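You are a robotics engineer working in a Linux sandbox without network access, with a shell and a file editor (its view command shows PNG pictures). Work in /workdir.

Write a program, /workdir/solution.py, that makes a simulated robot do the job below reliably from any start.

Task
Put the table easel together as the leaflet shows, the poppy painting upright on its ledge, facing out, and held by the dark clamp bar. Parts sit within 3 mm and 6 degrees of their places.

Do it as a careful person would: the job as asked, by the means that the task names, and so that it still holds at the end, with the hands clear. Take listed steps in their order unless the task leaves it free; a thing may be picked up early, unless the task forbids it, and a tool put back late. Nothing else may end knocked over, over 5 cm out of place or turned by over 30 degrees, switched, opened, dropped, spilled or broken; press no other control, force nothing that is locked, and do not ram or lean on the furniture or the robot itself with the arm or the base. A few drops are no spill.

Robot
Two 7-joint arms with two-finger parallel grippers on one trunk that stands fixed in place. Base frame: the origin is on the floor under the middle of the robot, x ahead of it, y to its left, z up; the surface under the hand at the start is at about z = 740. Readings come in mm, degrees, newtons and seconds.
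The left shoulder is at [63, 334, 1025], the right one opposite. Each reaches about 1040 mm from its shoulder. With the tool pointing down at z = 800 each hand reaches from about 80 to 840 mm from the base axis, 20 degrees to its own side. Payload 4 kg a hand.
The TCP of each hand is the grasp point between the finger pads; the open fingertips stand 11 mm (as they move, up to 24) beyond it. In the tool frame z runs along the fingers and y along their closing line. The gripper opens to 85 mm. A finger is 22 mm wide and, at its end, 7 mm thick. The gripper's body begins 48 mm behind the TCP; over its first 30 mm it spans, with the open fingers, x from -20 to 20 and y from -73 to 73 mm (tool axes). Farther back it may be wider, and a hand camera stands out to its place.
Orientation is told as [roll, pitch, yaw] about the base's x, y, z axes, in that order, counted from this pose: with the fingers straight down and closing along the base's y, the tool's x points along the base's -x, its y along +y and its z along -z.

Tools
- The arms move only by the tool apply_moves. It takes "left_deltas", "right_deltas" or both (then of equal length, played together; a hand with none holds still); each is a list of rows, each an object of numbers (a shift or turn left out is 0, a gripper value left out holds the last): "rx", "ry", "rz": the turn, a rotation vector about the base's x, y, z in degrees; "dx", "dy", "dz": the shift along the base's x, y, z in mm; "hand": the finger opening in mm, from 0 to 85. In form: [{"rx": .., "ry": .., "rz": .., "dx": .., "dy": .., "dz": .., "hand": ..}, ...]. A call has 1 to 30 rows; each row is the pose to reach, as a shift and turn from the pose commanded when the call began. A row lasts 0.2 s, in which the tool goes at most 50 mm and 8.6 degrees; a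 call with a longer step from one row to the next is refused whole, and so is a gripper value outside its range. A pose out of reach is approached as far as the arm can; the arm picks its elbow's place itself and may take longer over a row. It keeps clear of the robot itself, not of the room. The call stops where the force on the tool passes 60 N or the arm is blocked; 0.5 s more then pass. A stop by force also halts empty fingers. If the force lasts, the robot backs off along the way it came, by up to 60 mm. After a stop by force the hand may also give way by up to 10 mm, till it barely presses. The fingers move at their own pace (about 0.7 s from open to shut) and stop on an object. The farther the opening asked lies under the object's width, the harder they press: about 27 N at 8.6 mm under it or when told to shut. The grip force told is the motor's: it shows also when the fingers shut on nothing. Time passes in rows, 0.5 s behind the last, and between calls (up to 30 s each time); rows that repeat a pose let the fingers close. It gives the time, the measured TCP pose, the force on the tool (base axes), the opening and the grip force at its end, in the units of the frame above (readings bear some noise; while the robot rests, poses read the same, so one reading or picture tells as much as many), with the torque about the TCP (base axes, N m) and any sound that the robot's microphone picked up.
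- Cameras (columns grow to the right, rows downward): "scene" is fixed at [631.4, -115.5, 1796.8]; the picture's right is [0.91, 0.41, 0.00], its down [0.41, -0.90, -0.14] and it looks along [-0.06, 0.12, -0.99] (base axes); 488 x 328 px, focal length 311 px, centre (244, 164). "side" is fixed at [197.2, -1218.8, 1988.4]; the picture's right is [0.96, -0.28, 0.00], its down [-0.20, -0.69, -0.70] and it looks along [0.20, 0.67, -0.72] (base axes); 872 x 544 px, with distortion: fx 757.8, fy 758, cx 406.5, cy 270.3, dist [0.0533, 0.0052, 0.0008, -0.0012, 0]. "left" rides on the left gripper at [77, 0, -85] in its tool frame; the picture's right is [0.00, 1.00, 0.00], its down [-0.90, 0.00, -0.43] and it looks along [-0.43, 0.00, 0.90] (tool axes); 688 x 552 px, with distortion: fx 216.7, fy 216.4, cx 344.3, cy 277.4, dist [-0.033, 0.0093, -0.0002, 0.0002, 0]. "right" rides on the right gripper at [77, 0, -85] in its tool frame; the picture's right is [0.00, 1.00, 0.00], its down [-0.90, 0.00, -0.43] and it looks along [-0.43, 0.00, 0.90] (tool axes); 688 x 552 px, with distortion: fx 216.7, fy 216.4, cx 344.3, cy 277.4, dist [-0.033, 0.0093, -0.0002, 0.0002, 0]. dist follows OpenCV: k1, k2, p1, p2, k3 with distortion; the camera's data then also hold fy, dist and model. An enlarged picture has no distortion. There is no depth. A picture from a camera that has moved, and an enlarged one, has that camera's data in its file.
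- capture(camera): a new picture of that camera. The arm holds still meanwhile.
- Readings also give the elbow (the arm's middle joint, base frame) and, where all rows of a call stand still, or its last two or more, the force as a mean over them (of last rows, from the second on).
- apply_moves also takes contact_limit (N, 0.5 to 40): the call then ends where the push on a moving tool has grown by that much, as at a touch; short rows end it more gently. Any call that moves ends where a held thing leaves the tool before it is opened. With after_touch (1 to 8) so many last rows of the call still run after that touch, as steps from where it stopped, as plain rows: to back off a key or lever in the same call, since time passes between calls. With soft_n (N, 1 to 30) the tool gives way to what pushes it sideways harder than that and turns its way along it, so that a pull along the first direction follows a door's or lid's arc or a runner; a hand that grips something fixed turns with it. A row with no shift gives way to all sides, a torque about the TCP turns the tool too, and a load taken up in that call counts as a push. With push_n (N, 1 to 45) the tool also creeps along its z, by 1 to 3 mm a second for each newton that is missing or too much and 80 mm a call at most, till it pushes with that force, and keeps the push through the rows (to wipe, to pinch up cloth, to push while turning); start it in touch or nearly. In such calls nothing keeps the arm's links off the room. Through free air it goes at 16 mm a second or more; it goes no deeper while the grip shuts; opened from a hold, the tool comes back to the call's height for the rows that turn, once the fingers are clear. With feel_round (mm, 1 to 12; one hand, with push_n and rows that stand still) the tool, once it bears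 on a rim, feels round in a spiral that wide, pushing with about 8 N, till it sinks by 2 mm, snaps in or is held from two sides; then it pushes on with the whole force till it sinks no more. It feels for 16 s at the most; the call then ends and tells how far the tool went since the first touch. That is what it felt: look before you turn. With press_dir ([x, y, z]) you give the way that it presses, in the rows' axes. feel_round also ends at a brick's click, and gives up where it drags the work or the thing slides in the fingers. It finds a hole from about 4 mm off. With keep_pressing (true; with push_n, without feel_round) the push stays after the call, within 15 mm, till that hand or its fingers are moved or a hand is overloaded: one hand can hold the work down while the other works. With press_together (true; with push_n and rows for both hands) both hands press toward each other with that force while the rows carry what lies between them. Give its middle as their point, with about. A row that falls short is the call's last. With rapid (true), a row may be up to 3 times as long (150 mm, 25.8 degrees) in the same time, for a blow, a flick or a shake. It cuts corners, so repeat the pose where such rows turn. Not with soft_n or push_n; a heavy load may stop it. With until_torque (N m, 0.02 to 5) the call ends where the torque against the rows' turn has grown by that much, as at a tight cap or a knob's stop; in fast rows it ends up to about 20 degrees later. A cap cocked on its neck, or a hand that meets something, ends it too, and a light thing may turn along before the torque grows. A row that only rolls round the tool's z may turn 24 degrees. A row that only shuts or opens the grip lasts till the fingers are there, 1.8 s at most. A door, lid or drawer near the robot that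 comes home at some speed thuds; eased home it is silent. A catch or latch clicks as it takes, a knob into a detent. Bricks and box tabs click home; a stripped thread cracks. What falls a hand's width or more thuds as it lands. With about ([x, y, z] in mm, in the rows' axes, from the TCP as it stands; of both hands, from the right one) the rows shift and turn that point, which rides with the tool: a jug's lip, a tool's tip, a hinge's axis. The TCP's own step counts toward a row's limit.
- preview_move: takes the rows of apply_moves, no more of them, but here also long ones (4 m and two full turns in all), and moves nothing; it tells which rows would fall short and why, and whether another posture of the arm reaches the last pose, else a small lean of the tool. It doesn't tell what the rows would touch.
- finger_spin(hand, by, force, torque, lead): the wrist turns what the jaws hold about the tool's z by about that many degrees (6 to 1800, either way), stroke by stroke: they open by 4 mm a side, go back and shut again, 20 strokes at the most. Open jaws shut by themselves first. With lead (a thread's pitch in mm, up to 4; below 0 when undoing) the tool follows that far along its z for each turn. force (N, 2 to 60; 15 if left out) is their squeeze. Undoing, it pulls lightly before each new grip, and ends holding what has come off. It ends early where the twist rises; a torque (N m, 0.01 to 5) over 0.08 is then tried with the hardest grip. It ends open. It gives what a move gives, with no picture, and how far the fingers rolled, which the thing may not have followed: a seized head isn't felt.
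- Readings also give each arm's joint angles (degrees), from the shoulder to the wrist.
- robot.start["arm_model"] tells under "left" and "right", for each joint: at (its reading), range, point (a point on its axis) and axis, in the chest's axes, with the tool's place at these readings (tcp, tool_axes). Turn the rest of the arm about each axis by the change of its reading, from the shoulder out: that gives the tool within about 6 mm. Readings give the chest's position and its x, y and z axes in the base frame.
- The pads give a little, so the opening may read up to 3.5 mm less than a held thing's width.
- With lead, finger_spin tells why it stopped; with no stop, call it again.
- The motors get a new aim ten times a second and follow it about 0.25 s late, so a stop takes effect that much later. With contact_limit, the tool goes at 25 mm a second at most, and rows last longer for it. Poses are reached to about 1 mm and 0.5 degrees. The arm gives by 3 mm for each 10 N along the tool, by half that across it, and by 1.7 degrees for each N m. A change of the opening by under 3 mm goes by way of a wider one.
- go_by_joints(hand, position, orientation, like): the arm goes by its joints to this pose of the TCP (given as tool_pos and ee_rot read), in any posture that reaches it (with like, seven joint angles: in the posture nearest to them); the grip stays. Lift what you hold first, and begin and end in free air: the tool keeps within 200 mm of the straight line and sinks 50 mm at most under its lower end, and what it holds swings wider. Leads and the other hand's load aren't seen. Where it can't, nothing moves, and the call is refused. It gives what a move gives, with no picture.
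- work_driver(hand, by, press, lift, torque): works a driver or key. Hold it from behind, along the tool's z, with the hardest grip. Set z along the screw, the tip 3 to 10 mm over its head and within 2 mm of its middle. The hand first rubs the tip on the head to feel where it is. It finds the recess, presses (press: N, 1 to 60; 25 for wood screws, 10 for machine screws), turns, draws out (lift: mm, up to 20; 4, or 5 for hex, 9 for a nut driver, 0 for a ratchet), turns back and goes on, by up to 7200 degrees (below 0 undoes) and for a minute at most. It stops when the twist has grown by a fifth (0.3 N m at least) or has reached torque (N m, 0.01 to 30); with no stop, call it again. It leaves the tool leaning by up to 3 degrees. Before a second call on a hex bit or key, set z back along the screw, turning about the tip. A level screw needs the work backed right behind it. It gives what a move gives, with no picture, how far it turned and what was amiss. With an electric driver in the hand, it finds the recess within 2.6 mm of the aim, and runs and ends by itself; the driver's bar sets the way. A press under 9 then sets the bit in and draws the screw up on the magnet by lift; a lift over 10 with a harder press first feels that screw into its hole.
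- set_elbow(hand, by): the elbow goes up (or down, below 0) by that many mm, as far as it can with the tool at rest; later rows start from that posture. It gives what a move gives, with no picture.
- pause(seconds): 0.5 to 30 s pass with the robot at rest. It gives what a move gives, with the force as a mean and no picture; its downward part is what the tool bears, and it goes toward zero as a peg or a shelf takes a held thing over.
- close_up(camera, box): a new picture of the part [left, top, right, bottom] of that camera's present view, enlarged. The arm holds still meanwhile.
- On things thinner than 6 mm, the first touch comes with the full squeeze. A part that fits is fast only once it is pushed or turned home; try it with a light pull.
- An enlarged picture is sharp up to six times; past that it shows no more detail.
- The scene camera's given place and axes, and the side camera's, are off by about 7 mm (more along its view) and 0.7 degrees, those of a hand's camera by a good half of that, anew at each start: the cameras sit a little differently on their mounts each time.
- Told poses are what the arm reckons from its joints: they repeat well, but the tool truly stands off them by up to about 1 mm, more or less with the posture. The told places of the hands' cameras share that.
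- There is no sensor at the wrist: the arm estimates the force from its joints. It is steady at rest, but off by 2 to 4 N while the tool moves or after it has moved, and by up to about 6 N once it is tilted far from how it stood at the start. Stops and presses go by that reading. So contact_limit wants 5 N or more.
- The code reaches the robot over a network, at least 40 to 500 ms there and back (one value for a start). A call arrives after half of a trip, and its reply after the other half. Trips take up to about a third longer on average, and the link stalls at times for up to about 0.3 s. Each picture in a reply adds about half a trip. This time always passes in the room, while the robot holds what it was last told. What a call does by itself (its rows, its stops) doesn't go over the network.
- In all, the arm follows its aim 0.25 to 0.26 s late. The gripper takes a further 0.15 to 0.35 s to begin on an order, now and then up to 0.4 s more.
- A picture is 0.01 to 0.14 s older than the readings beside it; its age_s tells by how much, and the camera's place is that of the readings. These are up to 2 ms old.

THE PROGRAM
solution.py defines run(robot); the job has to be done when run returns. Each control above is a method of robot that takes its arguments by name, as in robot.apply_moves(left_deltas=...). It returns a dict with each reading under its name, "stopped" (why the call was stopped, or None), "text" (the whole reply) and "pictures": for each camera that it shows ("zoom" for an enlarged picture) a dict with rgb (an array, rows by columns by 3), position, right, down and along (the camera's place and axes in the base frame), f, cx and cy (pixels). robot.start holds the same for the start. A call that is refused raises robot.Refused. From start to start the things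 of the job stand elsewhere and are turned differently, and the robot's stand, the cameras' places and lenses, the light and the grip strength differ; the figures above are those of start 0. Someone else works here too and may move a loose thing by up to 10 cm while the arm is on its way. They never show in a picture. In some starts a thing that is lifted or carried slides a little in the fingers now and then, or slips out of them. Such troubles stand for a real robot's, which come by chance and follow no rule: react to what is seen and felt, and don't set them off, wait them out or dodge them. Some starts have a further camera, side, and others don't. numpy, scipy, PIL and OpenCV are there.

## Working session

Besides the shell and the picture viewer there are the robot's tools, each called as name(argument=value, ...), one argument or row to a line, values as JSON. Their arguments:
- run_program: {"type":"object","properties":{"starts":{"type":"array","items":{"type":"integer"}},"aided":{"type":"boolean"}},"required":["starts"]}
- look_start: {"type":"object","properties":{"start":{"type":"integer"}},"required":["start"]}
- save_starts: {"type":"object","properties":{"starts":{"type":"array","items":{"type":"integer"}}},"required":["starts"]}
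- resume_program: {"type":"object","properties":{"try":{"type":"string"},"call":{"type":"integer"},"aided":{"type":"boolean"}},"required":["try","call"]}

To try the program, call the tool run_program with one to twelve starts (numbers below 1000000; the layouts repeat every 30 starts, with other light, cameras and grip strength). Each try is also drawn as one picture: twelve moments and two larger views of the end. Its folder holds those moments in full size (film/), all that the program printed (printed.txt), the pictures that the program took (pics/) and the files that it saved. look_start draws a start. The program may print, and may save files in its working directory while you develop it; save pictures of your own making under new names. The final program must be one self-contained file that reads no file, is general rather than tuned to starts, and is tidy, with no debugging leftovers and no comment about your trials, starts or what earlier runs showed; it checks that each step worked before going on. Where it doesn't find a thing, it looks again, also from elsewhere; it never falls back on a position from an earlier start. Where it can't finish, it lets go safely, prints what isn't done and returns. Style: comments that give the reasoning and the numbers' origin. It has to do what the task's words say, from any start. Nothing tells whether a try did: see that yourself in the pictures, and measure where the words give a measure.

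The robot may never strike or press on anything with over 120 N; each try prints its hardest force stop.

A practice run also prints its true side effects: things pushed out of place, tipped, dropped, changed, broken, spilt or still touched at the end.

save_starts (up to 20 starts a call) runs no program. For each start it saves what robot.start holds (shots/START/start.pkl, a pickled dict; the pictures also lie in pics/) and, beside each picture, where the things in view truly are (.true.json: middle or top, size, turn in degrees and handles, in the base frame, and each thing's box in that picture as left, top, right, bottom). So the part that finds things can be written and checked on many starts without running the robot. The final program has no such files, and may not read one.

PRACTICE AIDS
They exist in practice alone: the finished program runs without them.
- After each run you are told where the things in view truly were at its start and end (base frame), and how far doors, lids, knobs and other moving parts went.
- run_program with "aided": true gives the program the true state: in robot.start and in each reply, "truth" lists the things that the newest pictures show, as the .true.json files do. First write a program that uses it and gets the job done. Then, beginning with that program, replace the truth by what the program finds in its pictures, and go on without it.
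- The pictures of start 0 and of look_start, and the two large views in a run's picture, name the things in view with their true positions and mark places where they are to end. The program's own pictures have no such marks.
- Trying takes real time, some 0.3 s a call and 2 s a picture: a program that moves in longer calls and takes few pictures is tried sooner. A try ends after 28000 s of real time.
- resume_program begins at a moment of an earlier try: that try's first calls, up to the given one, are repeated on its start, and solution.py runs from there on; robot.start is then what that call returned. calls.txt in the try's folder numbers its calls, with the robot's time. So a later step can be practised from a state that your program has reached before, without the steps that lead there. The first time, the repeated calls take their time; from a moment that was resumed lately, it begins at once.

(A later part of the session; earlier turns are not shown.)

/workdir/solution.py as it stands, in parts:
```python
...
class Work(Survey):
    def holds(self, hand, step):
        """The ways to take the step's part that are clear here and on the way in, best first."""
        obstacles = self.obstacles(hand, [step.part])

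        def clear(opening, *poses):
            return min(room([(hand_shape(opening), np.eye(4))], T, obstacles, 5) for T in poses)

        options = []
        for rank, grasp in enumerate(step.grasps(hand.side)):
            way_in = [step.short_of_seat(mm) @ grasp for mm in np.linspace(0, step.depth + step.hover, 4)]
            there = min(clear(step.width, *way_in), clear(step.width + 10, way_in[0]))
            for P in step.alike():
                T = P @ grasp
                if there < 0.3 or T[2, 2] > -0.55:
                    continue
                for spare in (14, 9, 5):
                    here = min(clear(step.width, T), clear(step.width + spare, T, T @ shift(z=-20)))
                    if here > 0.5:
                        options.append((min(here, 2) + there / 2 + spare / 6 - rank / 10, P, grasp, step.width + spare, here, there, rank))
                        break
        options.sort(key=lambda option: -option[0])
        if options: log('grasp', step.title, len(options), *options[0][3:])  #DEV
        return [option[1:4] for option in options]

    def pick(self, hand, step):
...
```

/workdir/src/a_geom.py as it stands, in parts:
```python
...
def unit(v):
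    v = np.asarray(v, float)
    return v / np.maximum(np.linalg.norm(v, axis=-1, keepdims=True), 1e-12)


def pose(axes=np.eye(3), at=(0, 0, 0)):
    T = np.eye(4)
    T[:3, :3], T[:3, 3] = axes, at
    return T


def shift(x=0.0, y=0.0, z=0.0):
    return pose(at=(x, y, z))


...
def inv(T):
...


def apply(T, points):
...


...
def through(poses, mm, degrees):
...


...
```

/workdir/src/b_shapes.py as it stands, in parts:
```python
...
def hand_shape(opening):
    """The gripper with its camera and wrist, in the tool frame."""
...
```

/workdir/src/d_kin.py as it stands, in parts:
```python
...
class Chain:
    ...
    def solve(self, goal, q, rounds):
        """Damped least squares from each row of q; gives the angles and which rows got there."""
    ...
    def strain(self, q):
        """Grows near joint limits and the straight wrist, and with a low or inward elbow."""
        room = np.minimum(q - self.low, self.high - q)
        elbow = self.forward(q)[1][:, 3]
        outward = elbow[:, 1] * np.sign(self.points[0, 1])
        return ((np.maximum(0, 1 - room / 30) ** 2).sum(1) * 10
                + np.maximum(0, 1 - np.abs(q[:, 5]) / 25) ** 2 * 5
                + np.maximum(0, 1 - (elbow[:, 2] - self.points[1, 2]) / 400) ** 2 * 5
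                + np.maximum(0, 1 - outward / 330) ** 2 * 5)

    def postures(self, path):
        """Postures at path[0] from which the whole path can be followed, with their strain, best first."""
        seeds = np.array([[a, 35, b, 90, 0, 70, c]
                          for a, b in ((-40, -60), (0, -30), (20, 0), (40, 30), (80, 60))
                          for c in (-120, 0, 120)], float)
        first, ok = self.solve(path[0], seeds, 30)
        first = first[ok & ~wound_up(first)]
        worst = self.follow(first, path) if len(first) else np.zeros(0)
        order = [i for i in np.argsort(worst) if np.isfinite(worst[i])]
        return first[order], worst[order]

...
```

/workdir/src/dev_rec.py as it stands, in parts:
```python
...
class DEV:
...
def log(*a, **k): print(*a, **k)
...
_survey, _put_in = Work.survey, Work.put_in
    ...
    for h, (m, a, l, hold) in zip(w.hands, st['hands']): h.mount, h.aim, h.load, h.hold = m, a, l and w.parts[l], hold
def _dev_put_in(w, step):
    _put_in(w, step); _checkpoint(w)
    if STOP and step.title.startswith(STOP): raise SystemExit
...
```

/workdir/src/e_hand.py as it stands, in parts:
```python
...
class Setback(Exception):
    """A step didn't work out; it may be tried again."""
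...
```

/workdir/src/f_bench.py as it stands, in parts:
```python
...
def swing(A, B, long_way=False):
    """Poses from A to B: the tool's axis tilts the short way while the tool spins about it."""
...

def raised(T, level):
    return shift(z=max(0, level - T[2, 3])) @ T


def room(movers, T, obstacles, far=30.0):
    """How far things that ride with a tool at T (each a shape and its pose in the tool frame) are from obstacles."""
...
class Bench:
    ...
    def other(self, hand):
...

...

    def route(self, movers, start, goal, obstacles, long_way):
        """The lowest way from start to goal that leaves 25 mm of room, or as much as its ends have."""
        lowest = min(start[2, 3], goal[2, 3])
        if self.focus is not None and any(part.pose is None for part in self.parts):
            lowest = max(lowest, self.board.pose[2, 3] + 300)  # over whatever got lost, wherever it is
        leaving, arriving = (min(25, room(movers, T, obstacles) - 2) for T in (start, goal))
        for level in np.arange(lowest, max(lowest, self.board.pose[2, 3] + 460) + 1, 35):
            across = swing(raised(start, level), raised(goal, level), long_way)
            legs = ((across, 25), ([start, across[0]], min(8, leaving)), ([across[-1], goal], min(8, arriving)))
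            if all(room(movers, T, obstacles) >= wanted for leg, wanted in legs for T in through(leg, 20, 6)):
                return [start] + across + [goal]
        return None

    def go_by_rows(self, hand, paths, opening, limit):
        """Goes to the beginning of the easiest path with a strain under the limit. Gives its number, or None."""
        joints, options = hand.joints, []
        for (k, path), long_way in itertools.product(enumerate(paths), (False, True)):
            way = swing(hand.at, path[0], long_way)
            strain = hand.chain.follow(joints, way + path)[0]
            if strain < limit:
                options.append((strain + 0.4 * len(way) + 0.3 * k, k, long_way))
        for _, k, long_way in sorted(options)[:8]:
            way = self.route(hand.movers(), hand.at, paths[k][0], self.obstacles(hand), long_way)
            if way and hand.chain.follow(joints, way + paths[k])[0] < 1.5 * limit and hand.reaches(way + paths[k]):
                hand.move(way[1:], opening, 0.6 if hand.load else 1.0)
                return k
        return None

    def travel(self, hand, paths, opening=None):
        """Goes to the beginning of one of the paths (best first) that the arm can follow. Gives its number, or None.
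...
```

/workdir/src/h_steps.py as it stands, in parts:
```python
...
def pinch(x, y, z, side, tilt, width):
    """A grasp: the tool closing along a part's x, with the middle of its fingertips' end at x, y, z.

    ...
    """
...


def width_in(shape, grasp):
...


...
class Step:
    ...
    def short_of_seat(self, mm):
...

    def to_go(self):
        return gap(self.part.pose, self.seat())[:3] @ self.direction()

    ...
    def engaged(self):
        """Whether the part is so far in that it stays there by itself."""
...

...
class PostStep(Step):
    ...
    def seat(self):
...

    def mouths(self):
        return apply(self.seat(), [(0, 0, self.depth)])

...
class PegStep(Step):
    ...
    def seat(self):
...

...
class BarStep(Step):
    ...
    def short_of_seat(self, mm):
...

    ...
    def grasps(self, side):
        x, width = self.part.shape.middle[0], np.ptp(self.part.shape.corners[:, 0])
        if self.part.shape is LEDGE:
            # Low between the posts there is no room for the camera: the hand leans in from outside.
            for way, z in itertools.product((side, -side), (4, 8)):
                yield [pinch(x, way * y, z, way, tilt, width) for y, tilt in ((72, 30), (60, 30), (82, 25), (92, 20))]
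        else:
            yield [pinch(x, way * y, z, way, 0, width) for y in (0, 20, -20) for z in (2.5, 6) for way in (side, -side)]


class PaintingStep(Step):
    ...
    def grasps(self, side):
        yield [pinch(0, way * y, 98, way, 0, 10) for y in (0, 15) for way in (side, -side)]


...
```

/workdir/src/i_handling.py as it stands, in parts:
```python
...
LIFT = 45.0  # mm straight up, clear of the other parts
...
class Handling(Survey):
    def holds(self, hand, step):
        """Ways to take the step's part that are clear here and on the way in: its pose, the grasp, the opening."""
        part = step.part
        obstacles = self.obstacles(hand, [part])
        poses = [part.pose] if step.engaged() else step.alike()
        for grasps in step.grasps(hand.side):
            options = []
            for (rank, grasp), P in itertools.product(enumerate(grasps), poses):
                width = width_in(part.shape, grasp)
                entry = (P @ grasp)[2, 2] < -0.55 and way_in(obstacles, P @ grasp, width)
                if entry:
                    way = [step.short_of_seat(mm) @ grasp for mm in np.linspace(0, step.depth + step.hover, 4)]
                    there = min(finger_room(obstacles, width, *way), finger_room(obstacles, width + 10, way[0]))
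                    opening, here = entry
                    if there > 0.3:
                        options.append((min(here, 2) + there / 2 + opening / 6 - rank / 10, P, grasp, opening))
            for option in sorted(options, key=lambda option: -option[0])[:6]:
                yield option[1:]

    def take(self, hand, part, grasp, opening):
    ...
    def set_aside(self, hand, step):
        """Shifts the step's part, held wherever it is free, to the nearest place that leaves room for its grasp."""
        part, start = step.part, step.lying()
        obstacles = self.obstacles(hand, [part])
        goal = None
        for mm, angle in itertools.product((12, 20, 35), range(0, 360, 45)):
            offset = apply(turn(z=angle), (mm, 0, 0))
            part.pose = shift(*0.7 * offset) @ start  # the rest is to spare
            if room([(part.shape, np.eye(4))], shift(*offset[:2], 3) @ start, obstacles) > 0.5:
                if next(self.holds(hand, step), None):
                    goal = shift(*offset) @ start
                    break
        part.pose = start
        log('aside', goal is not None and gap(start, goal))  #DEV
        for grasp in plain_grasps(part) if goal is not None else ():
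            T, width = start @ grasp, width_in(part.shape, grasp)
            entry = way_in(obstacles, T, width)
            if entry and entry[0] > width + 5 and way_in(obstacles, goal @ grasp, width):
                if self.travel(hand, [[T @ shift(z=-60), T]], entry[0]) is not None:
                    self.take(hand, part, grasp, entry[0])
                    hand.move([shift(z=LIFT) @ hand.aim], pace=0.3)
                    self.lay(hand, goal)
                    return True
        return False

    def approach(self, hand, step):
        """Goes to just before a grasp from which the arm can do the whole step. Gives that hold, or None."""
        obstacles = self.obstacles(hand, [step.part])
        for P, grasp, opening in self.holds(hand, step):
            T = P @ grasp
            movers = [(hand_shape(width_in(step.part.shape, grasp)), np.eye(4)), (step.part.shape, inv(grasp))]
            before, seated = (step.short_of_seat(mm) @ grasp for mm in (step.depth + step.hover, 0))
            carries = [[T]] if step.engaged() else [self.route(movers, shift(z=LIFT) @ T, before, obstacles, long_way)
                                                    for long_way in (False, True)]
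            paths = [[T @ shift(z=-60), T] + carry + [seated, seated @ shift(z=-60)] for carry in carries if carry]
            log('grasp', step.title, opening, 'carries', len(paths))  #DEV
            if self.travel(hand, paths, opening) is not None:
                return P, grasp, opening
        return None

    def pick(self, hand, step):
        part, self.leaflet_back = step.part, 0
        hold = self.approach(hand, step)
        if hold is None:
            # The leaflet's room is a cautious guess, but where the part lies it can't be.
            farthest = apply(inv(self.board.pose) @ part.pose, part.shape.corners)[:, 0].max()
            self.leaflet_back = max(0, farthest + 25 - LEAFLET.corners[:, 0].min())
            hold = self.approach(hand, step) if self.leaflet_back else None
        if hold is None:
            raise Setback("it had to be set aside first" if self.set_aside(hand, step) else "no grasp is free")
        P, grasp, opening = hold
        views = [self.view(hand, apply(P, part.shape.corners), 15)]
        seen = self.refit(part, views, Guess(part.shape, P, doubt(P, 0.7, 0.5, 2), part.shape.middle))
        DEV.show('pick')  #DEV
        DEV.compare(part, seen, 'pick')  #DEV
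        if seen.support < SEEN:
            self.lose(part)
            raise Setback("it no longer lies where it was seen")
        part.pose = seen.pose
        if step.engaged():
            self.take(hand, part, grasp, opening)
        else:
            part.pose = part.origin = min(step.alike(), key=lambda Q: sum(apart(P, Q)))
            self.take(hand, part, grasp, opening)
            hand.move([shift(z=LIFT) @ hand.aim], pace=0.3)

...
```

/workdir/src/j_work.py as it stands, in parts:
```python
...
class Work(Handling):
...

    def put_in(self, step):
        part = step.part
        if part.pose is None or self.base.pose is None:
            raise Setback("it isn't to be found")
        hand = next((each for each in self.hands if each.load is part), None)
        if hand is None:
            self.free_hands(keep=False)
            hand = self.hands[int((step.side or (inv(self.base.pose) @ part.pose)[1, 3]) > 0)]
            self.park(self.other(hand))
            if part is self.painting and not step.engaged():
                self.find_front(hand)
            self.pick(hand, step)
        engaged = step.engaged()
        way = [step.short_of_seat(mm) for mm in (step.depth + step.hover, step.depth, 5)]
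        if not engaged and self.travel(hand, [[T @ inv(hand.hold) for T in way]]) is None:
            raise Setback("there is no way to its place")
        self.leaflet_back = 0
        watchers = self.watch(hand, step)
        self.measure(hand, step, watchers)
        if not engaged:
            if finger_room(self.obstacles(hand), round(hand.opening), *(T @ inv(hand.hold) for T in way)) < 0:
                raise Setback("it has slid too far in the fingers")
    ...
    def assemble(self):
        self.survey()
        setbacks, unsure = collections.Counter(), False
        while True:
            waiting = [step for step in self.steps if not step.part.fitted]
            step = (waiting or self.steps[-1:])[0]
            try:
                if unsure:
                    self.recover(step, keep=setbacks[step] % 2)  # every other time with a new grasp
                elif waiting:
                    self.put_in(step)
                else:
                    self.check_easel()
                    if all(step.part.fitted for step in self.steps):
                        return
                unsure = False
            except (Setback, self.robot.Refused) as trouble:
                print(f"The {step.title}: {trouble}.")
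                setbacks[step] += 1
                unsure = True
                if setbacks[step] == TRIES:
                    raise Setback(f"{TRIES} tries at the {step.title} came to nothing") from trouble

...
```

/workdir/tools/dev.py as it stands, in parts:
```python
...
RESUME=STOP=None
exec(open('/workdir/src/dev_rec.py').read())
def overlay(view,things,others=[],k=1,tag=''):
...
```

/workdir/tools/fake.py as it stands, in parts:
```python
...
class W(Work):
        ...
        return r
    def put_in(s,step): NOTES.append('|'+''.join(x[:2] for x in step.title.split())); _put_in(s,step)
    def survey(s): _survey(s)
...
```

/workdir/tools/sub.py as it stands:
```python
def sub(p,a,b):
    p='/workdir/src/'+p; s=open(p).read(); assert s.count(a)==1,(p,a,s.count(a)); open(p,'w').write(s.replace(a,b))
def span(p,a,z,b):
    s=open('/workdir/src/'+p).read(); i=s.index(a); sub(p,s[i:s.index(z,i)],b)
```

```bash
cd /workdir && export OMP_NUM_THREADS=1 OPENBLAS_NUM_THREADS=1; python3 tools/fake.py 8 -v > /tmp/f1.txt 2>&1 &  cd /workdir; python3 tools/fake.py 10 -v >/tmp/f2.txt 2>&1; wait; grep -n -B14 -A14 -m1 'grasp painting' /tmp/f1.txt; echo; grep -B22 -A24 -m1 'grasp left peg' /tmp/f2.txt
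```

```text
158-   l [ 560.  146. 1015.] [  0. -30. -90.] [  5.  29.   4.  81. -34.  72. -81.] 
159-   l [ 560.  146. 1007.] [ -0. -30. -90.] [  5.  30.   4.  82. -34.  71. -80.] 
160-  peck 0 [0. 0. 0.] [ 0.   0.  -4.5 -0.   0.  -0. ]
161-   l [560. 146. 859.] [ -0. -30. -90.] [  3.  41.   0.  93. -40.  52. -66.] 
162-   l [560. 146. 839.] [ -0. -30. -90.] [  3.  42.  -0.  94. -41.  50. -64.] 
163-   l [560. 146. 834.] [ -0. -30. -90.] [  3.  43.  -0.  94. -41.  49. -64.] 
164-   l [560. 146. 834.] [ -0. -30. -90.] [  3.  43.  -0.  94. -41.  49. -64.] 
165-  rel [ 0.   0.  -6.6 -0.   0.  -0. ]
166-   l [560. 146. 834.] [ -0. -30. -90.] [  3.  43.  -0.  94. -41.  49. -64.] 73.0
167-   l [560. 176. 886.] [ -0. -30. -90.] [  1.  38.   2.  92. -38.  57. -66.] 
168-INSPECT ledge 0 [0. 0. 0. 0. 0. 0.] (np.float64(0.0), np.float64(0.0))
169-   l [ 436.  403. 1088.] [   0.    0. -135.] [ -6.  10.   7.  88.  -1.  82. -33.] 
170-   l [ 436.  403. 1088.] [   0.    0. -135.] [ -6.  10.   7.  88.  -1.  82. -33.] 85.0
171-   r [ 441. -252.  908.] [  7.   0. -90.] [  6.  17.  -8. 116.   6.  41.  72.] 
172:grasp painting 24 carries 2
173-grasp painting 24 carries 2
174-grasp painting 24 carries 2
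175-grasp painting 24 carries 2
176-aside [20.  0.  0.  0.  0.  0.]
177-   r [ 615. -175.  889.] [  0.   0. -90.] [12. 44. -7. 71.  6. 66. 71.] 24.0
178-   r [ 615. -175.  874.] [  0.   0. -90.] [12. 45. -7. 72.  6. 64. 71.] 24.0
179-   r [ 615. -175.  829.] [  0.   0. -90.] [12. 48. -7. 75.  6. 58. 70.] 
180-   r [ 615. -175.  829.] [  0.   0. -90.] [12. 48. -7. 75.  6. 58. 70.] 9.5
181-   r [ 615. -175.  874.] [  0.   0. -90.] [12. 45. -7. 72.  6. 64. 71.] 
182-   r [ 635. -175.  874.] [  0.   0. -90.] [12. 47. -7. 67.  6. 66. 71.] 
183-   r [ 635. -175.  829.] [  0.   0. -90.] [12. 50. -7. 69.  6. 60. 71.] 
184-   r [ 635. -175.  829.] [  0.   0. -90.] [12. 50. -7. 69.  6. 60. 71.] 19.5
185-   r [ 635. -175.  889.] [  0.   0. -90.] [12. 47. -7. 65.  6. 68. 71.] 
186-The painting: it had to be set aside first.

   r [ 370. -291.  808.] [ -0.  45. -90.] [-59.  52. -41. 123. -16.  35. 129.] 34.0
   r [ 370. -259.  776.] [ -0.  45. -90.] [-54.  58. -41. 125. -16.  26. 129.] 
   r [ 370. -259.  776.] [ -0.  45. -90.] [-54.  58. -41. 125. -16.  26. 129.] 19.5
   r [ 370. -259.  821.] [ -0.  45. -90.] [-56.  51. -44. 126. -18.  32. 127.] 
   r [ 440. -158.  926.] [-41. -20. 158.] [-23.  30. -22. 115. -46.  51.   9.] 
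   r [ 475. -108.  915.] [ -0. -45.  90.] [ -8.  33. -11. 110. -54.  51. -52.] 
   l [598.   8. 867.] [ 0. 25. 40.] [ 10.  68. -40.  39.  13.  89. 108.] 
  rel [ 0. -0. 64. -0.  0. -0.]
   r [ 475. -108.  891.] [ -0. -45.  90.] [ -8.  36. -12. 111. -56.  48. -48.] 
  rel [ 0. -0. 40. -0.  0.  0.]
   r [ 475. -108.  880.] [ -0. -45.  90.] [ -8.  37. -12. 111. -56.  47. -46.] 
  peck 0 [0. 0. 0.] [ 0.  -0.  -4.5 -0.  -0.  -0. ]
   r [ 475. -108.  850.] [ -0. -45.  90.] [ -9.  41. -13. 112. -59.  44. -41.] 
   r [ 475. -108.  846.] [ -0. -45.  90.] [ -9.  42. -13. 112. -59.  43. -41.] 
   r [ 475. -108.  846.] [ -0. -45.  90.] [ -9.  42. -13. 112. -59.  43. -41.] 
  rel [ 0.  -0.  -5.2 -0.  -0.  -0. ]
   r [ 475. -108.  846.] [ -0. -45.  90.] [ -9.  42. -13. 112. -59.  43. -41.] 29.5
   r [ 475. -150.  888.] [ -0. -45.  90.] [-13.  36. -10. 111. -53.  52. -45.] 
INSPECT right post 0 [0. 0. 0. 0. 0. 0.] (np.float64(0.0), np.float64(0.0))
   r [ 475. -193.  931.] [ -0. -45.  90.] [-17.  31.  -8. 108. -48.  61. -49.] 
   r [ 441. -405. 1088.] [ -0.  -0. 135.] [-13.  11.  -3.  87.   0.  82. -34.] 
   r [ 441. -405. 1088.] [  0.   0. 135.] [-13.  11.  -3.  87.   0.  82. -34.] 85.0
grasp left peg 28 carries 2
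posture change left 5.261927535439768 [ 35.56  13.96  60.59  89.23 -12.2   83.96 -64.38]
   l [ 436.  404. 1088.] [ 0. -0. 45.] [-46.  14. -45.  87.  10.  83. 136.] 
   l [ 436.  404. 1088.] [  0.   0. -90.] [ 36.  14.  61.  89. -12.  84. -64.] 
   l [365.  47. 836.] [ -0. -13. -90.] [ 60.  30.  34. 119. -48.  39. -81.] 28.0
   l [365.  44. 821.] [ -0. -13. -90.] [ 59.  32.  32. 119. -51.  37. -78.] 28.0
   l [365.  34. 777.] [ -0. -13. -90.] [ 55.  38.  26. 120. -60.  31. -71.] 
   l [365.  34. 777.] [ -0. -13. -90.] [ 55.  38.  26. 120. -60.  31. -71.] 13.5
   l [365.  34. 822.] [ -0. -13. -90.] [ 60.  33.  33. 118. -51.  37. -80.] 
posture change left 4.347577991060105 [ 43.45  18.64  75.41  89.41 -18.06  85.95 -57.47]
   l [ 436.  404. 1088.] [  0.   0. -90.] [ 35.  14.  59.  89. -12.  84. -65.] 
   l [ 436.  404. 1088.] [  0.   0. -90.] [ 43.  19.  75.  89. -18.  86. -57.] 
posture change left 5.435532061943128 [ 46.83  25.13  87.59  89.48 -25.1   89.45 -49.22]
   l [ 436.  404. 1088.] [  0.   0. -90.] [ 47.  25.  88.  89. -25.  89. -49.] 
   l [465.  82. 834.] [ 26. -12. -96.] [ 79.  48.  71. 129. -98.  44. -30.] 
   r [ 552. -136.  831.] [  0. -15. 180.] [ 11.  53. -16.  67.   7.  75. -25.] 45.0
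   r [ 539. -136.  783.] [  0. -15. 180.] [ 11.  55. -15.  72.   8.  67. -26.] 
   r [ 539. -136.  783.] [  0. -15. 180.] [ 11.  55. -15.  72.   8.  67. -26.] 21.75
  rel [ 0. 32.  0.  0.  0.  0.]
   l [465.  74. 834.] [ 26. -12. -96.] [ 80.  48.  70. 128. -98.  43. -32.] 
  rel [ 0. 24.  0.  0.  0.  0.]
   l [465.  67. 834.] [ 26. -12. -96.] [ 81.  48.  70. 127. -97.  43. -34.] 
   l [465.  58. 834.] [ 26. -12. -96.] [ 82.  48.  70. 126. -97.  42. -36.] 
  peck 0 [0. 0. 0.] [ 0.  -4.5  0.   0.  -0.  -0. ]
   l [465.  49. 834.] [ 26. -12. -96.] [ 82.  48.  69. 125. -96.  41. -38.] 
```

```bash
cd /workdir && export OMP_NUM_THREADS=1 OPENBLAS_NUM_THREADS=1; cat > /tmp/tw.py <<'E'
_f=Chain.follow
def ff(s,q,path):
    r=_f(s,q,path)
    if len(q)==1:
        out=[]
        for T in through(path,60,15):
            q,ok=s.solve(T,q,4)
            out.append((s.strain(q)[0]+1000*(not ok[0]),q[0].round(),T[:3,3].round()))
            if not ok[0]: break
        print('      follow',r,max(out,key=lambda o:o[0]))
    else: print('      follows',r)
    return r
Chain.follow=ff
E
export TWEAK="exec(open('/tmp/tw.py').read())"; python3 tools/fake.py 8 -v > /tmp/f1.txt 2>&1 &  cd /workdir; python3 tools/fake.py 10 -v >/tmp/f2.txt 2>&1; wait; grep -A34 -m1 'grasp painting' /tmp/f1.txt; echo; grep -A44 -m1 'grasp left peg' /tmp/f2.txt
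```

```text
grasp painting 24 carries 2
      follow [inf] (np.float64(1010.1539429564546), array([ -8.,  39., -40.,  84.,  27.,  65., 175.]), array([ 561., -199.,  923.]))
      follow [inf] (np.float64(1013.3649204630283), array([  21.,   46.,   34.,   17.,  -27.,  117., -100.]), array([ 615., -175., 1160.]))
      follow [inf] (np.float64(1010.1539429564546), array([ -8.,  39., -40.,  84.,  27.,  65., 175.]), array([ 561., -199.,  923.]))
      follow [inf] (np.float64(1013.3649204630283), array([  21.,   46.,   34.,   17.,  -27.,  117., -100.]), array([ 615., -175., 1160.]))
      follows [inf inf inf inf inf inf inf inf inf inf]
      follows [inf inf inf inf inf inf inf inf inf inf]
grasp painting 24 carries 2
      follow [inf] (np.float64(1013.4453472888196), array([ 15.,  46.,  -6.,  16.,   5., 117.,  73.]), array([ 615., -175., 1160.]))
      follow [inf] (np.float64(1012.8525186028398), array([  48.,   48.,   65.,   80.,  -44.,   77., -175.]), array([ 580., -190.,  926.]))
      follow [inf] (np.float64(1013.4453472888196), array([ 15.,  46.,  -6.,  16.,   5., 117.,  73.]), array([ 615., -175., 1160.]))
      follow [inf] (np.float64(1012.8525186028398), array([  48.,   48.,   65.,   80.,  -44.,   77., -175.]), array([ 580., -190.,  926.]))
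      follows [inf inf inf inf inf inf inf inf inf inf]
      follows [inf inf inf inf inf inf inf inf inf inf]
grasp painting 24 carries 2
      follow [inf] (np.float64(1010.1517559000046), array([-10.,  39., -41.,  84.,  28.,  65., 175.]), array([ 561., -209.,  923.]))
      follow [inf] (np.float64(1012.3013963161794), array([ 20.,  44.,  35.,  20., -27., 117., -98.]), array([ 615., -190., 1160.]))
      follow [inf] (np.float64(1010.1517559000046), array([-10.,  39., -41.,  84.,  28.,  65., 175.]), array([ 561., -209.,  923.]))
      follow [inf] (np.float64(1012.3013963161794), array([ 20.,  44.,  35.,  20., -27., 117., -98.]), array([ 615., -190., 1160.]))
      follows [inf inf inf inf inf inf inf inf inf inf]
      follows [inf inf inf inf inf inf inf inf inf inf]
grasp painting 24 carries 2
      follow [inf] (np.float64(1015.4930590335098), array([ 16.,  48.,  -6.,  11.,   5., 117.,  72.]), array([ 615., -160., 1160.]))
      follow [inf] (np.float64(1013.027094538081), array([  49.,   49.,   65.,   80.,  -44.,   78., -175.]), array([ 580., -178.,  926.]))
      follow [inf] (np.float64(1015.4930590335098), array([ 16.,  48.,  -6.,  11.,   5., 117.,  72.]), array([ 615., -160., 1160.]))
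      follow [inf] (np.float64(1013.027094538081), array([  49.,   49.,   65.,   80.,  -44.,   78., -175.]), array([ 580., -178.,  926.]))
      follows [inf inf inf inf inf inf inf inf inf inf]
      follows [inf inf inf inf inf inf inf inf inf inf]
aside [20.  0.  0.  0.  0.  0.]
      follow [0.6] (np.float64(0.596602028369605), array([12., 48., -7., 75.,  6., 58., 70.]), array([ 615., -175.,  829.]))
      follow [inf] (np.float64(1010.0746969029279), array([-16.,  34., -45., 100.,  32.,  54., 175.]), array([ 505., -224.,  901.]))
      follow [0.6] (np.float64(0.5958895752367758), array([12., 48., -7., 75.,  6., 58., 70.]), array([ 615., -175.,  829.]))
   r [ 615. -175.  889.] [  0.   0. -90.] [12. 44. -7. 71.  6. 66. 71.] 24.0
   r [ 615. -175.  874.] [  0.   0. -90.] [12. 45. -7. 72.  6. 64. 71.] 24.0
   r [ 615. -175.  829.] [  0.   0. -90.] [12. 48. -7. 75.  6. 58. 70.] 

grasp left peg 28 carries 2
      follow [inf] (np.float64(1010.4774426759728), array([ -8.,  50., -66., 112.,  51.,  45., 175.]), array([384.,  44., 839.]))
      follow [6.1] (np.float64(6.098642278463295), array([ 41.,  30.,   6., 124., -33.,  -2., -91.]), array([465.,  50., 834.]))
      follow [inf] (np.float64(1010.4774426759728), array([ -8.,  50., -66., 112.,  51.,  45., 175.]), array([384.,  44., 839.]))
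      follow [inf] (np.float64(1010.1746811046957), array([  65.,    9.,   35.,   95.,  -16.,   67., -175.]), array([ 382.,   42., 1067.]))
      follow [inf] (np.float64(1022.6377921761718), array([ 21.,  68., -39.,   2.,  13., 117., 108.]), array([ 598.,    8., 1027.]))
      follows [  inf   inf 14.1   6.36  6.29  6.2   6.14  5.26   inf  5.83]
      follows [inf inf inf inf inf inf inf inf inf inf]
posture change left 5.261927535439768 [ 35.56  13.96  60.59  89.23 -12.2   83.96 -64.38]
      follow [inf] (np.float64(1010.4467609693002), array([-19.,  49., -63.,  74.,  29.,  84., 175.]), array([527., 181., 964.]))
      follow [0.] (np.float64(1.3520405874646975), array([  7.,  63., -38.,  47.,  12.,  86.,  97.]), array([588.,  33., 881.]))
      follow [inf] (np.float64(1010.2485750955337), array([-28.,  43., -68.,  80.,  29.,  85., 175.]), array([504., 239., 996.]))
      follow [0.] (np.float64(1.4420475286361931), array([  8.,  63., -38.,  45.,  11.,  86.,  97.]), array([590.,  28., 878.]))
      follow [0.] (np.float64(1.2152260039277036), array([  6.,  61., -38.,  49.,  12.,  85.,  97.]), array([584.,  41., 885.]))
      follow [inf] (np.float64(1010.6955448798369), array([-17.,  54., -69.,  71.,  34.,  86., 175.]), array([535., 162., 953.]))
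      follow [inf] (np.float64(1010.0617673805804), array([-39.,  33., -66.,  84.,  24.,  84., 175.]), array([ 477.,  305., 1033.]))
      follow [0.] (np.float64(1.5056463031412475), array([  8.,  64., -38.,  44.,  11.,  87.,  97.]), array([591.,  24., 876.]))
      follow [0.] (np.float64(1.2186673312940202), array([  6.,  61., -39.,  49.,  12.,  85., 100.]), array([584.,  41., 885.]))
      follow [inf] (np.float64(1010.8439702827333), array([-13.,  57., -66.,  67.,  33.,  86., 175.]), array([546., 134., 937.]))
      follow [9.75] (np.float64(9.7523025426227), array([-55.,  18., -60.,  86.,  16.,  84., 175.]), array([ 436.,  404., 1088.]))
      follow [3.14] (np.float64(3.1443647328942403), array([  17.,   10.,   35.,   89.,   -6.,   83., -162.]), array([ 436.,  404., 1088.]))
      follow [0.] (np.float64(1.1223595225071576), array([  5.,  60., -40.,  51.,  13.,  84., 103.]), array([582.,  48., 889.]))
      follow [inf] (np.float64(1010.9683800615221), array([-10.,  59., -64.,  64.,  32.,  86., 175.]), array([554., 115., 926.]))
      follow [0.] (np.float64(1.0904146078257826), array([  4.,  60., -40.,  52.,  13.,  84., 107.]), array([580.,  52., 892.]))
      follow [inf] (np.float64(1011.072361536858), array([ -8.,  60., -63.,  62.,  32.,  86., 175.]), array([560., 100., 919.]))
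      follow [0.] (np.float64(1.9395971710646644), array([ 10.,  68., -40.,  39.,  13.,  89., 108.]), array([598.,   8., 867.]))
   l [ 436.  404. 1088.] [ 0. -0. 45.] [-46.  14. -45.  87.  10.  83. 136.] 
   l [ 436.  404. 1088.] [  0.   0. -90.] [ 36.  14.  61.  89. -12.  84. -64.] 
      follow [5.26] (np.float64(5.261927535439768), array([ 38.,  30.,   1., 124., -66.,  -4., -58.]), array([465.,  50., 834.]))
      follow [inf] (np.float64(1010.1509235650618), array([ 20.,  20.,  -7., 117., -11.,  39., 175.]), array([379., 119., 886.]))
      follow [inf] (np.float64(1010.5252520965521), array([  89.,   14.,   67.,   96.,  -25.,   70., -175.]), array([ 385.,   43., 1067.]))
      follow [inf] (np.float64(1010.1509235650618), array([ 20.,  20.,  -7., 117., -11.,  39., 175.]), array([379., 119., 886.]))
      follow [5.39] (np.float64(5.392706070739697), array([ 38.,  30.,   2., 124., -63.,  -3., -60.]), array([465.,  50., 834.]))
   l [365.  47. 836.] [ -0. -13. -90.] [ 60.  30.  34. 119. -48.  39. -81.] 28.0
   l [365.  44. 821.] [ -0. -13. -90.] [ 59.  32.  32. 119. -51.  37. -78.] 28.0
   l [365.  34. 777.] [ -0. -13. -90.] [ 55.  38.  26. 120. -60.  31. -71.] 
   l [365.  34. 777.] [ -0. -13. -90.] [ 55.  38.  26. 120. -60.  31. -71.] 13.5
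   l [365.  34. 822.] [ -0. -13. -90.] [ 60.  33.  33. 118. -51.  37. -80.] 
      follow [inf] (np.float64(1003.54417604667), array([ 21.,  30., -15., 127., -68., -10., -50.]), array([465.,  82., 834.]))
      follow [inf] (np.float64(1013.9350566333798), array([  75.,   40.,   59.,  122.,  -71.,   44., -175.]), array([398.,  50., 826.]))
      follows [  inf 10.64  6.67  6.2   6.18  6.    5.87   inf  4.35  5.44]
posture change left 4.347577991060105 [ 43.45  18.64  75.41  89.41 -18.06  85.95 -57.47]
      follow [0.07] (np.float64(1.4015817175988392), array([ 58.,  27.,  37., 119., -42.,  42., -77.]), array([374.,  80., 856.]))
      follow [inf] (np.float64(1012.7750274851733), array([  75.,   36.,   85.,  116.,  -47.,   70., -175.]), array([392., 176., 925.]))
      follow [0.13] (np.float64(1.4711084659588427), array([ 59.,  28.,  38., 119., -43.,  42., -82.]), array([374.,  80., 856.]))
```

```bash
cd /workdir && python3 - <<'E'
exec(open('tools/sub.py').read())
sub('d_kin.py','np.maximum(0, 1 - np.abs(q[:, 5]) / 25) ** 2 * 5','np.maximum(0, 1 - q[:, 5] / 25) ** 2 * 6')
sub('h_steps.py','''    def to_go(self):''','''    def lead_in(self):
        """The last poses of the carry."""
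        return [self.short_of_seat(self.depth + self.hover)]

    def to_go(self):''')
sub('h_steps.py','''    def mouths(self):
        return apply(self.seat(), [(0, -90''','''    def lead_in(self):
        over = self.short_of_seat(self.depth + self.hover)
        return [shift(*-40 * self.bench.base.pose[:3, 0]) @ over, over]

    def mouths(self):
        return apply(self.seat(), [(0, -90''')
sub('i_handling.py','''        """Ways to take the step's part that are clear here and on the way in: its pose, the grasp, the opening."""''',
'''        """Lists of ways to take the step's part that are clear here and on the way in: its pose, grasp, opening."""''')
sub('i_handling.py','''            for option in sorted(options, key=lambda option: -option[0])[:6]:
                yield option[1:]
''','''            if options:
                yield [option[1:] for option in sorted(options, key=lambda option: -option[0])[:5]]
''')
span('i_handling.py','        for P, grasp, opening in self.holds(hand, step):','    def pick','''        for holds in self.holds(hand, step):
            plans = []
            for (P, grasp, opening), long_way in itertools.product(holds, (False, True)):
                T, seated, lead_in = P @ grasp, step.seat() @ grasp, [Q @ grasp for Q in step.lead_in()]
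                movers = [(hand_shape(width_in(step.part.shape, grasp)), np.eye(4)), (step.part.shape, inv(grasp))]
                carry = self.route(movers, shift(z=LIFT) @ T, lead_in[0], obstacles, long_way)
                carry = [T] if step.engaged() else carry and carry + lead_in
                if carry:
                    plans.append(([T @ shift(z=-60), T, *carry, seated, seated @ shift(z=-60)], P, grasp, opening))
            k = self.travel(hand, [plan[0] for plan in plans], holds[0][2])
            log('grasp', step.title, len(holds), len(plans), k)  #DEV
            if k is not None:
                return plans[k][1:]
        return None

''')
sub('i_handling.py','''            raise Setback("it had to be set aside first" if self.set_aside(hand, step) else "no grasp is free")
''','''            if not any(self.holds(hand, step)) and self.set_aside(hand, step):
                raise Setback("it had to be set aside first")
            raise Setback(f"the {hand.name} hand has no way to take it")
''')
sub('i_handling.py','if next(self.holds(hand, step), None):','if any(self.holds(hand, step)):')
sub('j_work.py','way = [step.short_of_seat(mm) for mm in (step.depth + step.hover, step.depth, 5)]','way = step.lead_in() + [step.short_of_seat(mm) for mm in (step.depth, 5)]')
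sub('j_work.py','def put_in(self, step):','def put_in(self, step, change_hands):')
sub('j_work.py','''[1, 3]) > 0)]
''','''[1, 3]) > 0)]
            hand = self.other(hand) if change_hands and not step.side else hand
''')
sub('j_work.py','self.put_in(step)','self.put_in(step, change_hands=setbacks[step] % 4 == 3)')
sub('dev_rec.py','''def _dev_put_in(w, step):
    _put_in(w, step);''','''def _dev_put_in(w, step, **k):
    _put_in(w, step, **k);''')
E
sed -i 's/def put_in(s,step):/def put_in(s,step,**k):/; s/_put_in(s,step)$/_put_in(s,step,**k)/' tools/fake.py
export OMP_NUM_THREADS=1 OPENBLAS_NUM_THREADS=1; (python3 tools/fake.py $(seq 0 14) > /tmp/f1.txt 2>&1 &  python3 tools/fake.py $(seq 15 29) >/tmp/f2.txt 2>&1; wait); cat /tmp/f1.txt /tmp/f2.txt
```

```text
Still running in the background as job /tmp/bash_jobs.1000/57f9552cb7ec (pid 4008).
```

```bash
cat /tmp/f1.txt /tmp/f2.txt
```

```text
The painting: the right hand has no way to take it.
The painting: the right hand has no way to take it.
The painting: the right hand has no way to take it.
The painting: the left hand has no way to take it.
The painting: the right hand has no way to take it.
The painting: the right hand has no way to take it.
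The painting: the right hand has no way to take it.
The painting: the left hand has no way to take it.
0 FAIL 8 tries at the painting came to nothing t=445 calls=147 strain=4.6 cpu=41 |lepo |ripo |lepe |ripe |le |pa |pa |pa |pa |pa |pa |pa |pa
The painting: the right hand has no way to take it.
The painting: the right hand has no way to take it.
The painting: the right hand has no way to take it.
The painting: the left hand has no way to take it.
The painting: the right hand has no way to take it.
The painting: the right hand has no way to take it.
The painting: the right hand has no way to take it.
The painting: the left hand has no way to take it.
1 FAIL 8 tries at the painting came to nothing t=447 calls=147 strain=7.4 cpu=41 |lepo |ripo posture:r gbj |lepe |ripe posture:r gbj |le |pa |pa |pa |pa |pa |pa |pa |pa
2 ok t=537 calls=178 strain=11.3 cpu=34 |lepo |ripo |lepe |ripe |le |pa |clba gbj |tora
3 ok t=535 calls=177 strain=11.0 cpu=27 |lepo |ripo |lepe |ripe |le |pa |clba gbj |tora gbj
The painting: the right hand has no way to take it.
The painting: the right hand has no way to take it.
The painting: the right hand has no way to take it.
The painting: the left hand has no way to take it.
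The painting: the right hand has no way to take it.
The painting: the right hand has no way to take it.
The painting: the right hand has no way to take it.
The painting: the left hand has no way to take it.
4 FAIL 8 tries at the painting came to nothing t=449 calls=148 strain=4.5 cpu=39 |lepo |ripo |lepe |ripe |le |pa |pa |pa |pa |pa |pa |pa |pa
The top rail: the right hand has no way to take it.
The top rail: the right hand has no way to take it.
The top rail: the right hand has no way to take it.
The top rail: the left hand has no way to take it.
The top rail: the right hand has no way to take it.
The top rail: the right hand has no way to take it.
The top rail: the right hand has no way to take it.
The top rail: the left hand has no way to take it.
5 FAIL 8 tries at the top rail came to nothing t=515 calls=173 strain=9.6 cpu=47 |lepo |ripo posture:r gbj |lepe |ripe posture:r gbj |le |pa posture:r gbj |clba |tora |tora |tora |tora |tora |tora |tora |tora
6 ok t=526 calls=176 strain=15.2 cpu=32 |lepo posture:l gbj |ripo |lepe |ripe |le |pa |clba gbj |tora
The painting: the right hand has no way to take it.
The painting: the right hand has no way to take it.
The painting: the right hand has no way to take it.
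The painting: the left hand has no way to take it.
The painting: the right hand has no way to take it.
The painting: the right hand has no way to take it.
The painting: the right hand has no way to take it.
The painting: the left hand has no way to take it.
7 FAIL 8 tries at the painting came to nothing t=448 calls=147 strain=7.9 cpu=37 |lepo |ripo |lepe posture:l gbj |ripe |le |pa |pa |pa |pa |pa |pa |pa |pa
The left post: it had to be set aside first.
The painting: the right hand has no way to take it.
The painting: the right hand has no way to take it.
The painting: the right hand has no way to take it.
The painting: the left hand has no way to take it.
The painting: the right hand has no way to take it.
The painting: the right hand has no way to take it.
The painting: the right hand has no way to take it.
The painting: the left hand has no way to take it.
8 FAIL 8 tries at the painting came to nothing t=476 calls=159 strain=4.5 cpu=47 |lepo aside:[ |lepo |ripo |lepe |ripe |le |pa |pa |pa |pa |pa |pa |pa |pa
The painting: the right hand has no way to take it.
The painting: the right hand has no way to take it.
The painting: the right hand has no way to take it.
The painting: the left hand has no way to take it.
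The painting: the right hand has no way to take it.
The painting: the right hand has no way to take it.
The painting: the right hand has no way to take it.
The painting: the left hand has no way to take it.
9 FAIL 8 tries at the painting came to nothing t=438 calls=146 strain=8.2 cpu=45 |lepo |ripo |lepe |ripe |le |pa |pa |pa |pa |pa |pa |pa |pa
10 ok t=541 calls=180 strain=9.7 cpu=39 |lepo |ripo |lepe posture:l gbj |ripe |le |pa |clba |tora
11 ok t=542 calls=178 strain=11.1 cpu=32 gbj |lepo |ripo |lepe |ripe |le |pa |clba gbj |tora
The painting: the right hand has no way to take it.
The painting: the right hand has no way to take it.
The painting: the right hand has no way to take it.
The painting: the left hand has no way to take it.
The painting: the right hand has no way to take it.
The painting: the right hand has no way to take it.
The painting: the right hand has no way to take it.
The painting: the left hand has no way to take it.
12 FAIL 8 tries at the painting came to nothing t=443 calls=147 strain=3.9 cpu=40 |lepo |ripo |lepe |ripe |le |pa |pa |pa |pa |pa |pa |pa |pa
The clamp bar: the left hand has no way to take it.
The clamp bar: the left hand has no way to take it.
The clamp bar: the left hand has no way to take it.
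The clamp bar: the right hand has no way to take it.
The clamp bar: the left hand has no way to take it.
The clamp bar: the left hand has no way to take it.
The clamp bar: the left hand has no way to take it.
The clamp bar: the right hand has no way to take it.
13 FAIL 8 tries at the clamp bar came to nothing t=530 calls=162 strain=13.8 cpu=59 |lepo |ripo posture:r gbj |lepe |ripe posture:r gbj |le |pa posture:r gbj |clba posture:l gbj |clba posture:l gbj |clba posture:l gbj |clba posture:l gbj |clba posture:l gbj |clba posture:l gbj |clba posture:l gbj |clba
The ledge: the left hand has no way to take it.
The ledge: the left hand has no way to take it.
The ledge: the left hand has no way to take it.
The ledge: the right hand has no way to take it.
The ledge: the left hand has no way to take it.
The ledge: the left hand has no way to take it.
The ledge: the left hand has no way to take it.
The ledge: the right hand has no way to take it.
14 FAIL 8 tries at the ledge came to nothing t=361 calls=120 strain=6.3 cpu=38 |lepo |ripo posture:r gbj |lepe |ripe posture:r gbj |le |le |le |le |le |le |le |le
The left post: it had to be set aside first.
15 ok t=561 calls=188 strain=10.5 cpu=40 |lepo aside:[ |lepo posture:l gbj |ripo |lepe |ripe |le |pa |clba |tora gbj
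16 ok t=552 calls=176 strain=12.5 cpu=37 |lepo |ripo posture:r gbj |lepe |ripe |le |pa posture:r gbj gbj |clba |tora gbj
The painting: the right hand has no way to take it.
The painting: the right hand has no way to take it.
The painting: the right hand has no way to take it.
The painting: the left hand has no way to take it.
The painting: the right hand has no way to take it.
The painting: the right hand has no way to take it.
The painting: the right hand has no way to take it.
The painting: the left hand has no way to take it.
17 FAIL 8 tries at the painting came to nothing t=450 calls=148 strain=4.3 cpu=41 |lepo |ripo |lepe |ripe |le |pa |pa |pa |pa |pa |pa |pa |pa
The painting: the right hand has no way to take it.
The painting: the right hand has no way to take it.
The painting: the right hand has no way to take it.
The painting: the left hand has no way to take it.
The painting: the right hand has no way to take it.
The painting: the right hand has no way to take it.
The painting: the right hand has no way to take it.
The painting: the left hand has no way to take it.
18 FAIL 8 tries at the painting came to nothing t=458 calls=147 strain=9.1 cpu=48 |lepo |ripo |lepe posture:l gbj |ripe posture:r gbj |le |pa |pa |pa |pa |pa |pa |pa |pa
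The painting: the right hand has no way to take it.
The painting: the right hand has no way to take it.
The painting: the right hand has no way to take it.
The painting: the left hand has no way to take it.
The painting: the right hand has no way to take it.
The painting: the right hand has no way to take it.
The painting: the right hand has no way to take it.
The painting: the left hand has no way to take it.
19 FAIL 8 tries at the painting came to nothing t=449 calls=148 strain=4.8 cpu=34 |lepo |ripo |lepe |ripe |le |pa |pa |pa |pa |pa |pa |pa |pa
The painting: the right hand has no way to take it.
The painting: the right hand has no way to take it.
The painting: the right hand has no way to take it.
The painting: the left hand has no way to take it.
The painting: the right hand has no way to take it.
The painting: the right hand has no way to take it.
The painting: the right hand has no way to take it.
The painting: the left hand has no way to take it.
20 FAIL 8 tries at the painting came to nothing t=449 calls=148 strain=4.6 cpu=43 |lepo |ripo |lepe |ripe |le |pa |pa |pa |pa |pa |pa |pa |pa
21 ok t=532 calls=177 strain=9.3 cpu=39 |lepo |ripo posture:r gbj |lepe posture:l gbj |ripe posture:r gbj |le |pa |clba |tora
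22 ok t=520 calls=177 strain=9.4 cpu=34 |lepo |ripo |lepe |ripe posture:r gbj |le |pa |clba |tora
The painting: the right hand has no way to take it.
The painting: the right hand has no way to take it.
The painting: the right hand has no way to take it.
The painting: the left hand has no way to take it.
The painting: the right hand has no way to take it.
The painting: the right hand has no way to take it.
The painting: the right hand has no way to take it.
The painting: the left hand has no way to take it.
23 FAIL 8 tries at the painting came to nothing t=448 calls=147 strain=7.9 cpu=52 |lepo |ripo |lepe posture:l gbj |ripe |le |pa |pa |pa |pa |pa |pa |pa |pa
The painting: the right hand has no way to take it.
The painting: the right hand has no way to take it.
The painting: the right hand has no way to take it.
The painting: the left hand has no way to take it.
The painting: the right hand has no way to take it.
The painting: the right hand has no way to take it.
The painting: the right hand has no way to take it.
The painting: the left hand has no way to take it.
24 FAIL 8 tries at the painting came to nothing t=450 calls=148 strain=5.0 cpu=40 |lepo |ripo |lepe |ripe |le |pa |pa |pa |pa |pa |pa |pa |pa
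25 ok t=551 calls=177 strain=12.4 cpu=38 |lepo posture:l gbj |ripo posture:r gbj |lepe |ripe |le |pa posture:r gbj gbj |clba |tora
The ledge: the left hand has no way to take it.
The ledge: the left hand has no way to take it.
The ledge: the left hand has no way to take it.
The ledge: the right hand has no way to take it.
The ledge: the left hand has no way to take it.
The ledge: the left hand has no way to take it.
The ledge: the left hand has no way to take it.
The ledge: the right hand has no way to take it.
26 FAIL 8 tries at the ledge came to nothing t=347 calls=118 strain=3.9 cpu=46 |lepo |ripo |lepe |ripe |le |le |le |le |le |le |le |le
The painting: the right hand has no way to take it.
The painting: the right hand has no way to take it.
The painting: the right hand has no way to take it.
The painting: the left hand has no way to take it.
The painting: the right hand has no way to take it.
The painting: the right hand has no way to take it.
The painting: the right hand has no way to take it.
The painting: the left hand has no way to take it.
27 FAIL 8 tries at the painting came to nothing t=449 calls=148 strain=4.3 cpu=32 |lepo |ripo |lepe |ripe |le |pa |pa |pa |pa |pa |pa |pa |pa
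28 ok t=511 calls=175 strain=9.3 cpu=29 |lepo |ripo |lepe |ripe posture:r gbj |le |pa |clba |tora
29 ok t=532 calls=177 strain=9.3 cpu=38 |lepo |ripo posture:r gbj |lepe |ripe posture:r gbj |le |pa |clba |tora
```

```bash
cd /workdir && python3 - <<'E'
exec(open('tools/sub.py').read())
sub('h_steps.py','shift(*-40 * self','shift(*-60 * self')
sub('h_steps.py','''            yield [pinch(x, way * y, z, way, 0, width) for y in (0, 20, -20) for z in (2.5, 6) for way in (side, -side)]
''','''            # High over a distant easel the arm only reaches with the hand leaning to its own side.
            for z in (2, 5):
                yield [pinch(x, way * y, z + 11 * np.sin(np.radians(tilt)), way, tilt, width)
                       for way, y, tilt in ((side, 0, 0), (-side, 0, 0), (side, 10, 12), (side, 20, 22),
                                            (side, 30, 0), (side, -25, 0), (side, -25, 12))]
''')
sub('h_steps.py','yield [pinch(0, way * y, 98, way, 0, 10) for y in (0, 15) for way in (side, -side)]','yield [pinch(0, 0, 98, way, tilt, 10) for way, tilt in ((side, 0), (-side, 0), (side, 15))]')
sub('f_bench.py','''def raised(T, level):
    return shift(z=max(0, level - T[2, 3])) @ T


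''','')
sub('d_kin.py','''    def postures(self''','''    def raised(self, T, level):
        """The tool lifted to that height, and drawn in as it rises where the arm (735 mm to the wrist) would stretch."""
        rise = max(0, level - T[2, 3])
        wrist = apply(T, (0, 0, -310)) + (0, 0, rise) - self.points[1]
        beyond = np.linalg.norm(wrist[:2]) - np.sqrt(max(0, 690 ** 2 - wrist[2] ** 2))
        return shift(*-np.clip(beyond, 0, 0.7 * rise) * unit(wrist[:2]), rise) @ T

    def postures(self''')
sub('f_bench.py','def route(self, movers,','def route(self, hand, movers,')
sub('f_bench.py','swing(raised(start, level), raised(goal, level)','swing(hand.chain.raised(start, level), hand.chain.raised(goal, level)')
sub('f_bench.py','self.route(hand.movers()','self.route(hand, hand.movers()')
sub('i_handling.py','self.route(movers','self.route(hand, movers')
E
export OMP_NUM_THREADS=1 OPENBLAS_NUM_THREADS=1; (python3 tools/fake.py 0 5 8 > /tmp/f1.txt 2>&1 &  python3 tools/fake.py 13 14 26 >/tmp/f2.txt 2>&1; wait); cat /tmp/f1.txt /tmp/f2.txt | uniq -c
```

```text
      1 0 ok t=547 calls=182 strain=5.5 cpu=36 |lepo |ripo |lepe |ripe |le |pa |clba |tora gbj
      3 The top rail: the right hand has no way to take it.
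      1 5 ok t=534 calls=183 strain=8.1 cpu=42 |lepo |ripo posture:r gbj |lepe |ripe |le |pa |clba |tora |tora |tora |tora
      1 The left post: it had to be set aside first.
      1 8 ok t=566 calls=190 strain=7.3 cpu=39 |lepo aside:[ |lepo |ripo |lepe |ripe |le |pa |clba |tora posture:r gbj
      1 13 ok t=529 calls=179 strain=8.0 cpu=35 |lepo |ripo posture:r gbj |lepe |ripe |le |pa |clba |tora
      3 The ledge: the left hand has no way to take it.
      1 The ledge: the right hand has no way to take it.
      3 The ledge: the left hand has no way to take it.
      1 The ledge: the right hand has no way to take it.
      1 14 FAIL 8 tries at the ledge came to nothing t=352 calls=118 strain=8.0 cpu=42 |lepo |ripo posture:r gbj |lepe |ripe |le |le |le |le |le |le |le |le
      3 The ledge: the left hand has no way to take it.
      1 The ledge: the right hand has no way to take it.
      3 The ledge: the left hand has no way to take it.
      1 The ledge: the right hand has no way to take it.
      1 26 FAIL 8 tries at the ledge came to nothing t=347 calls=118 strain=3.9 cpu=46 |lepo |ripo |lepe |ripe |le |le |le |le |le |le |le |le
```

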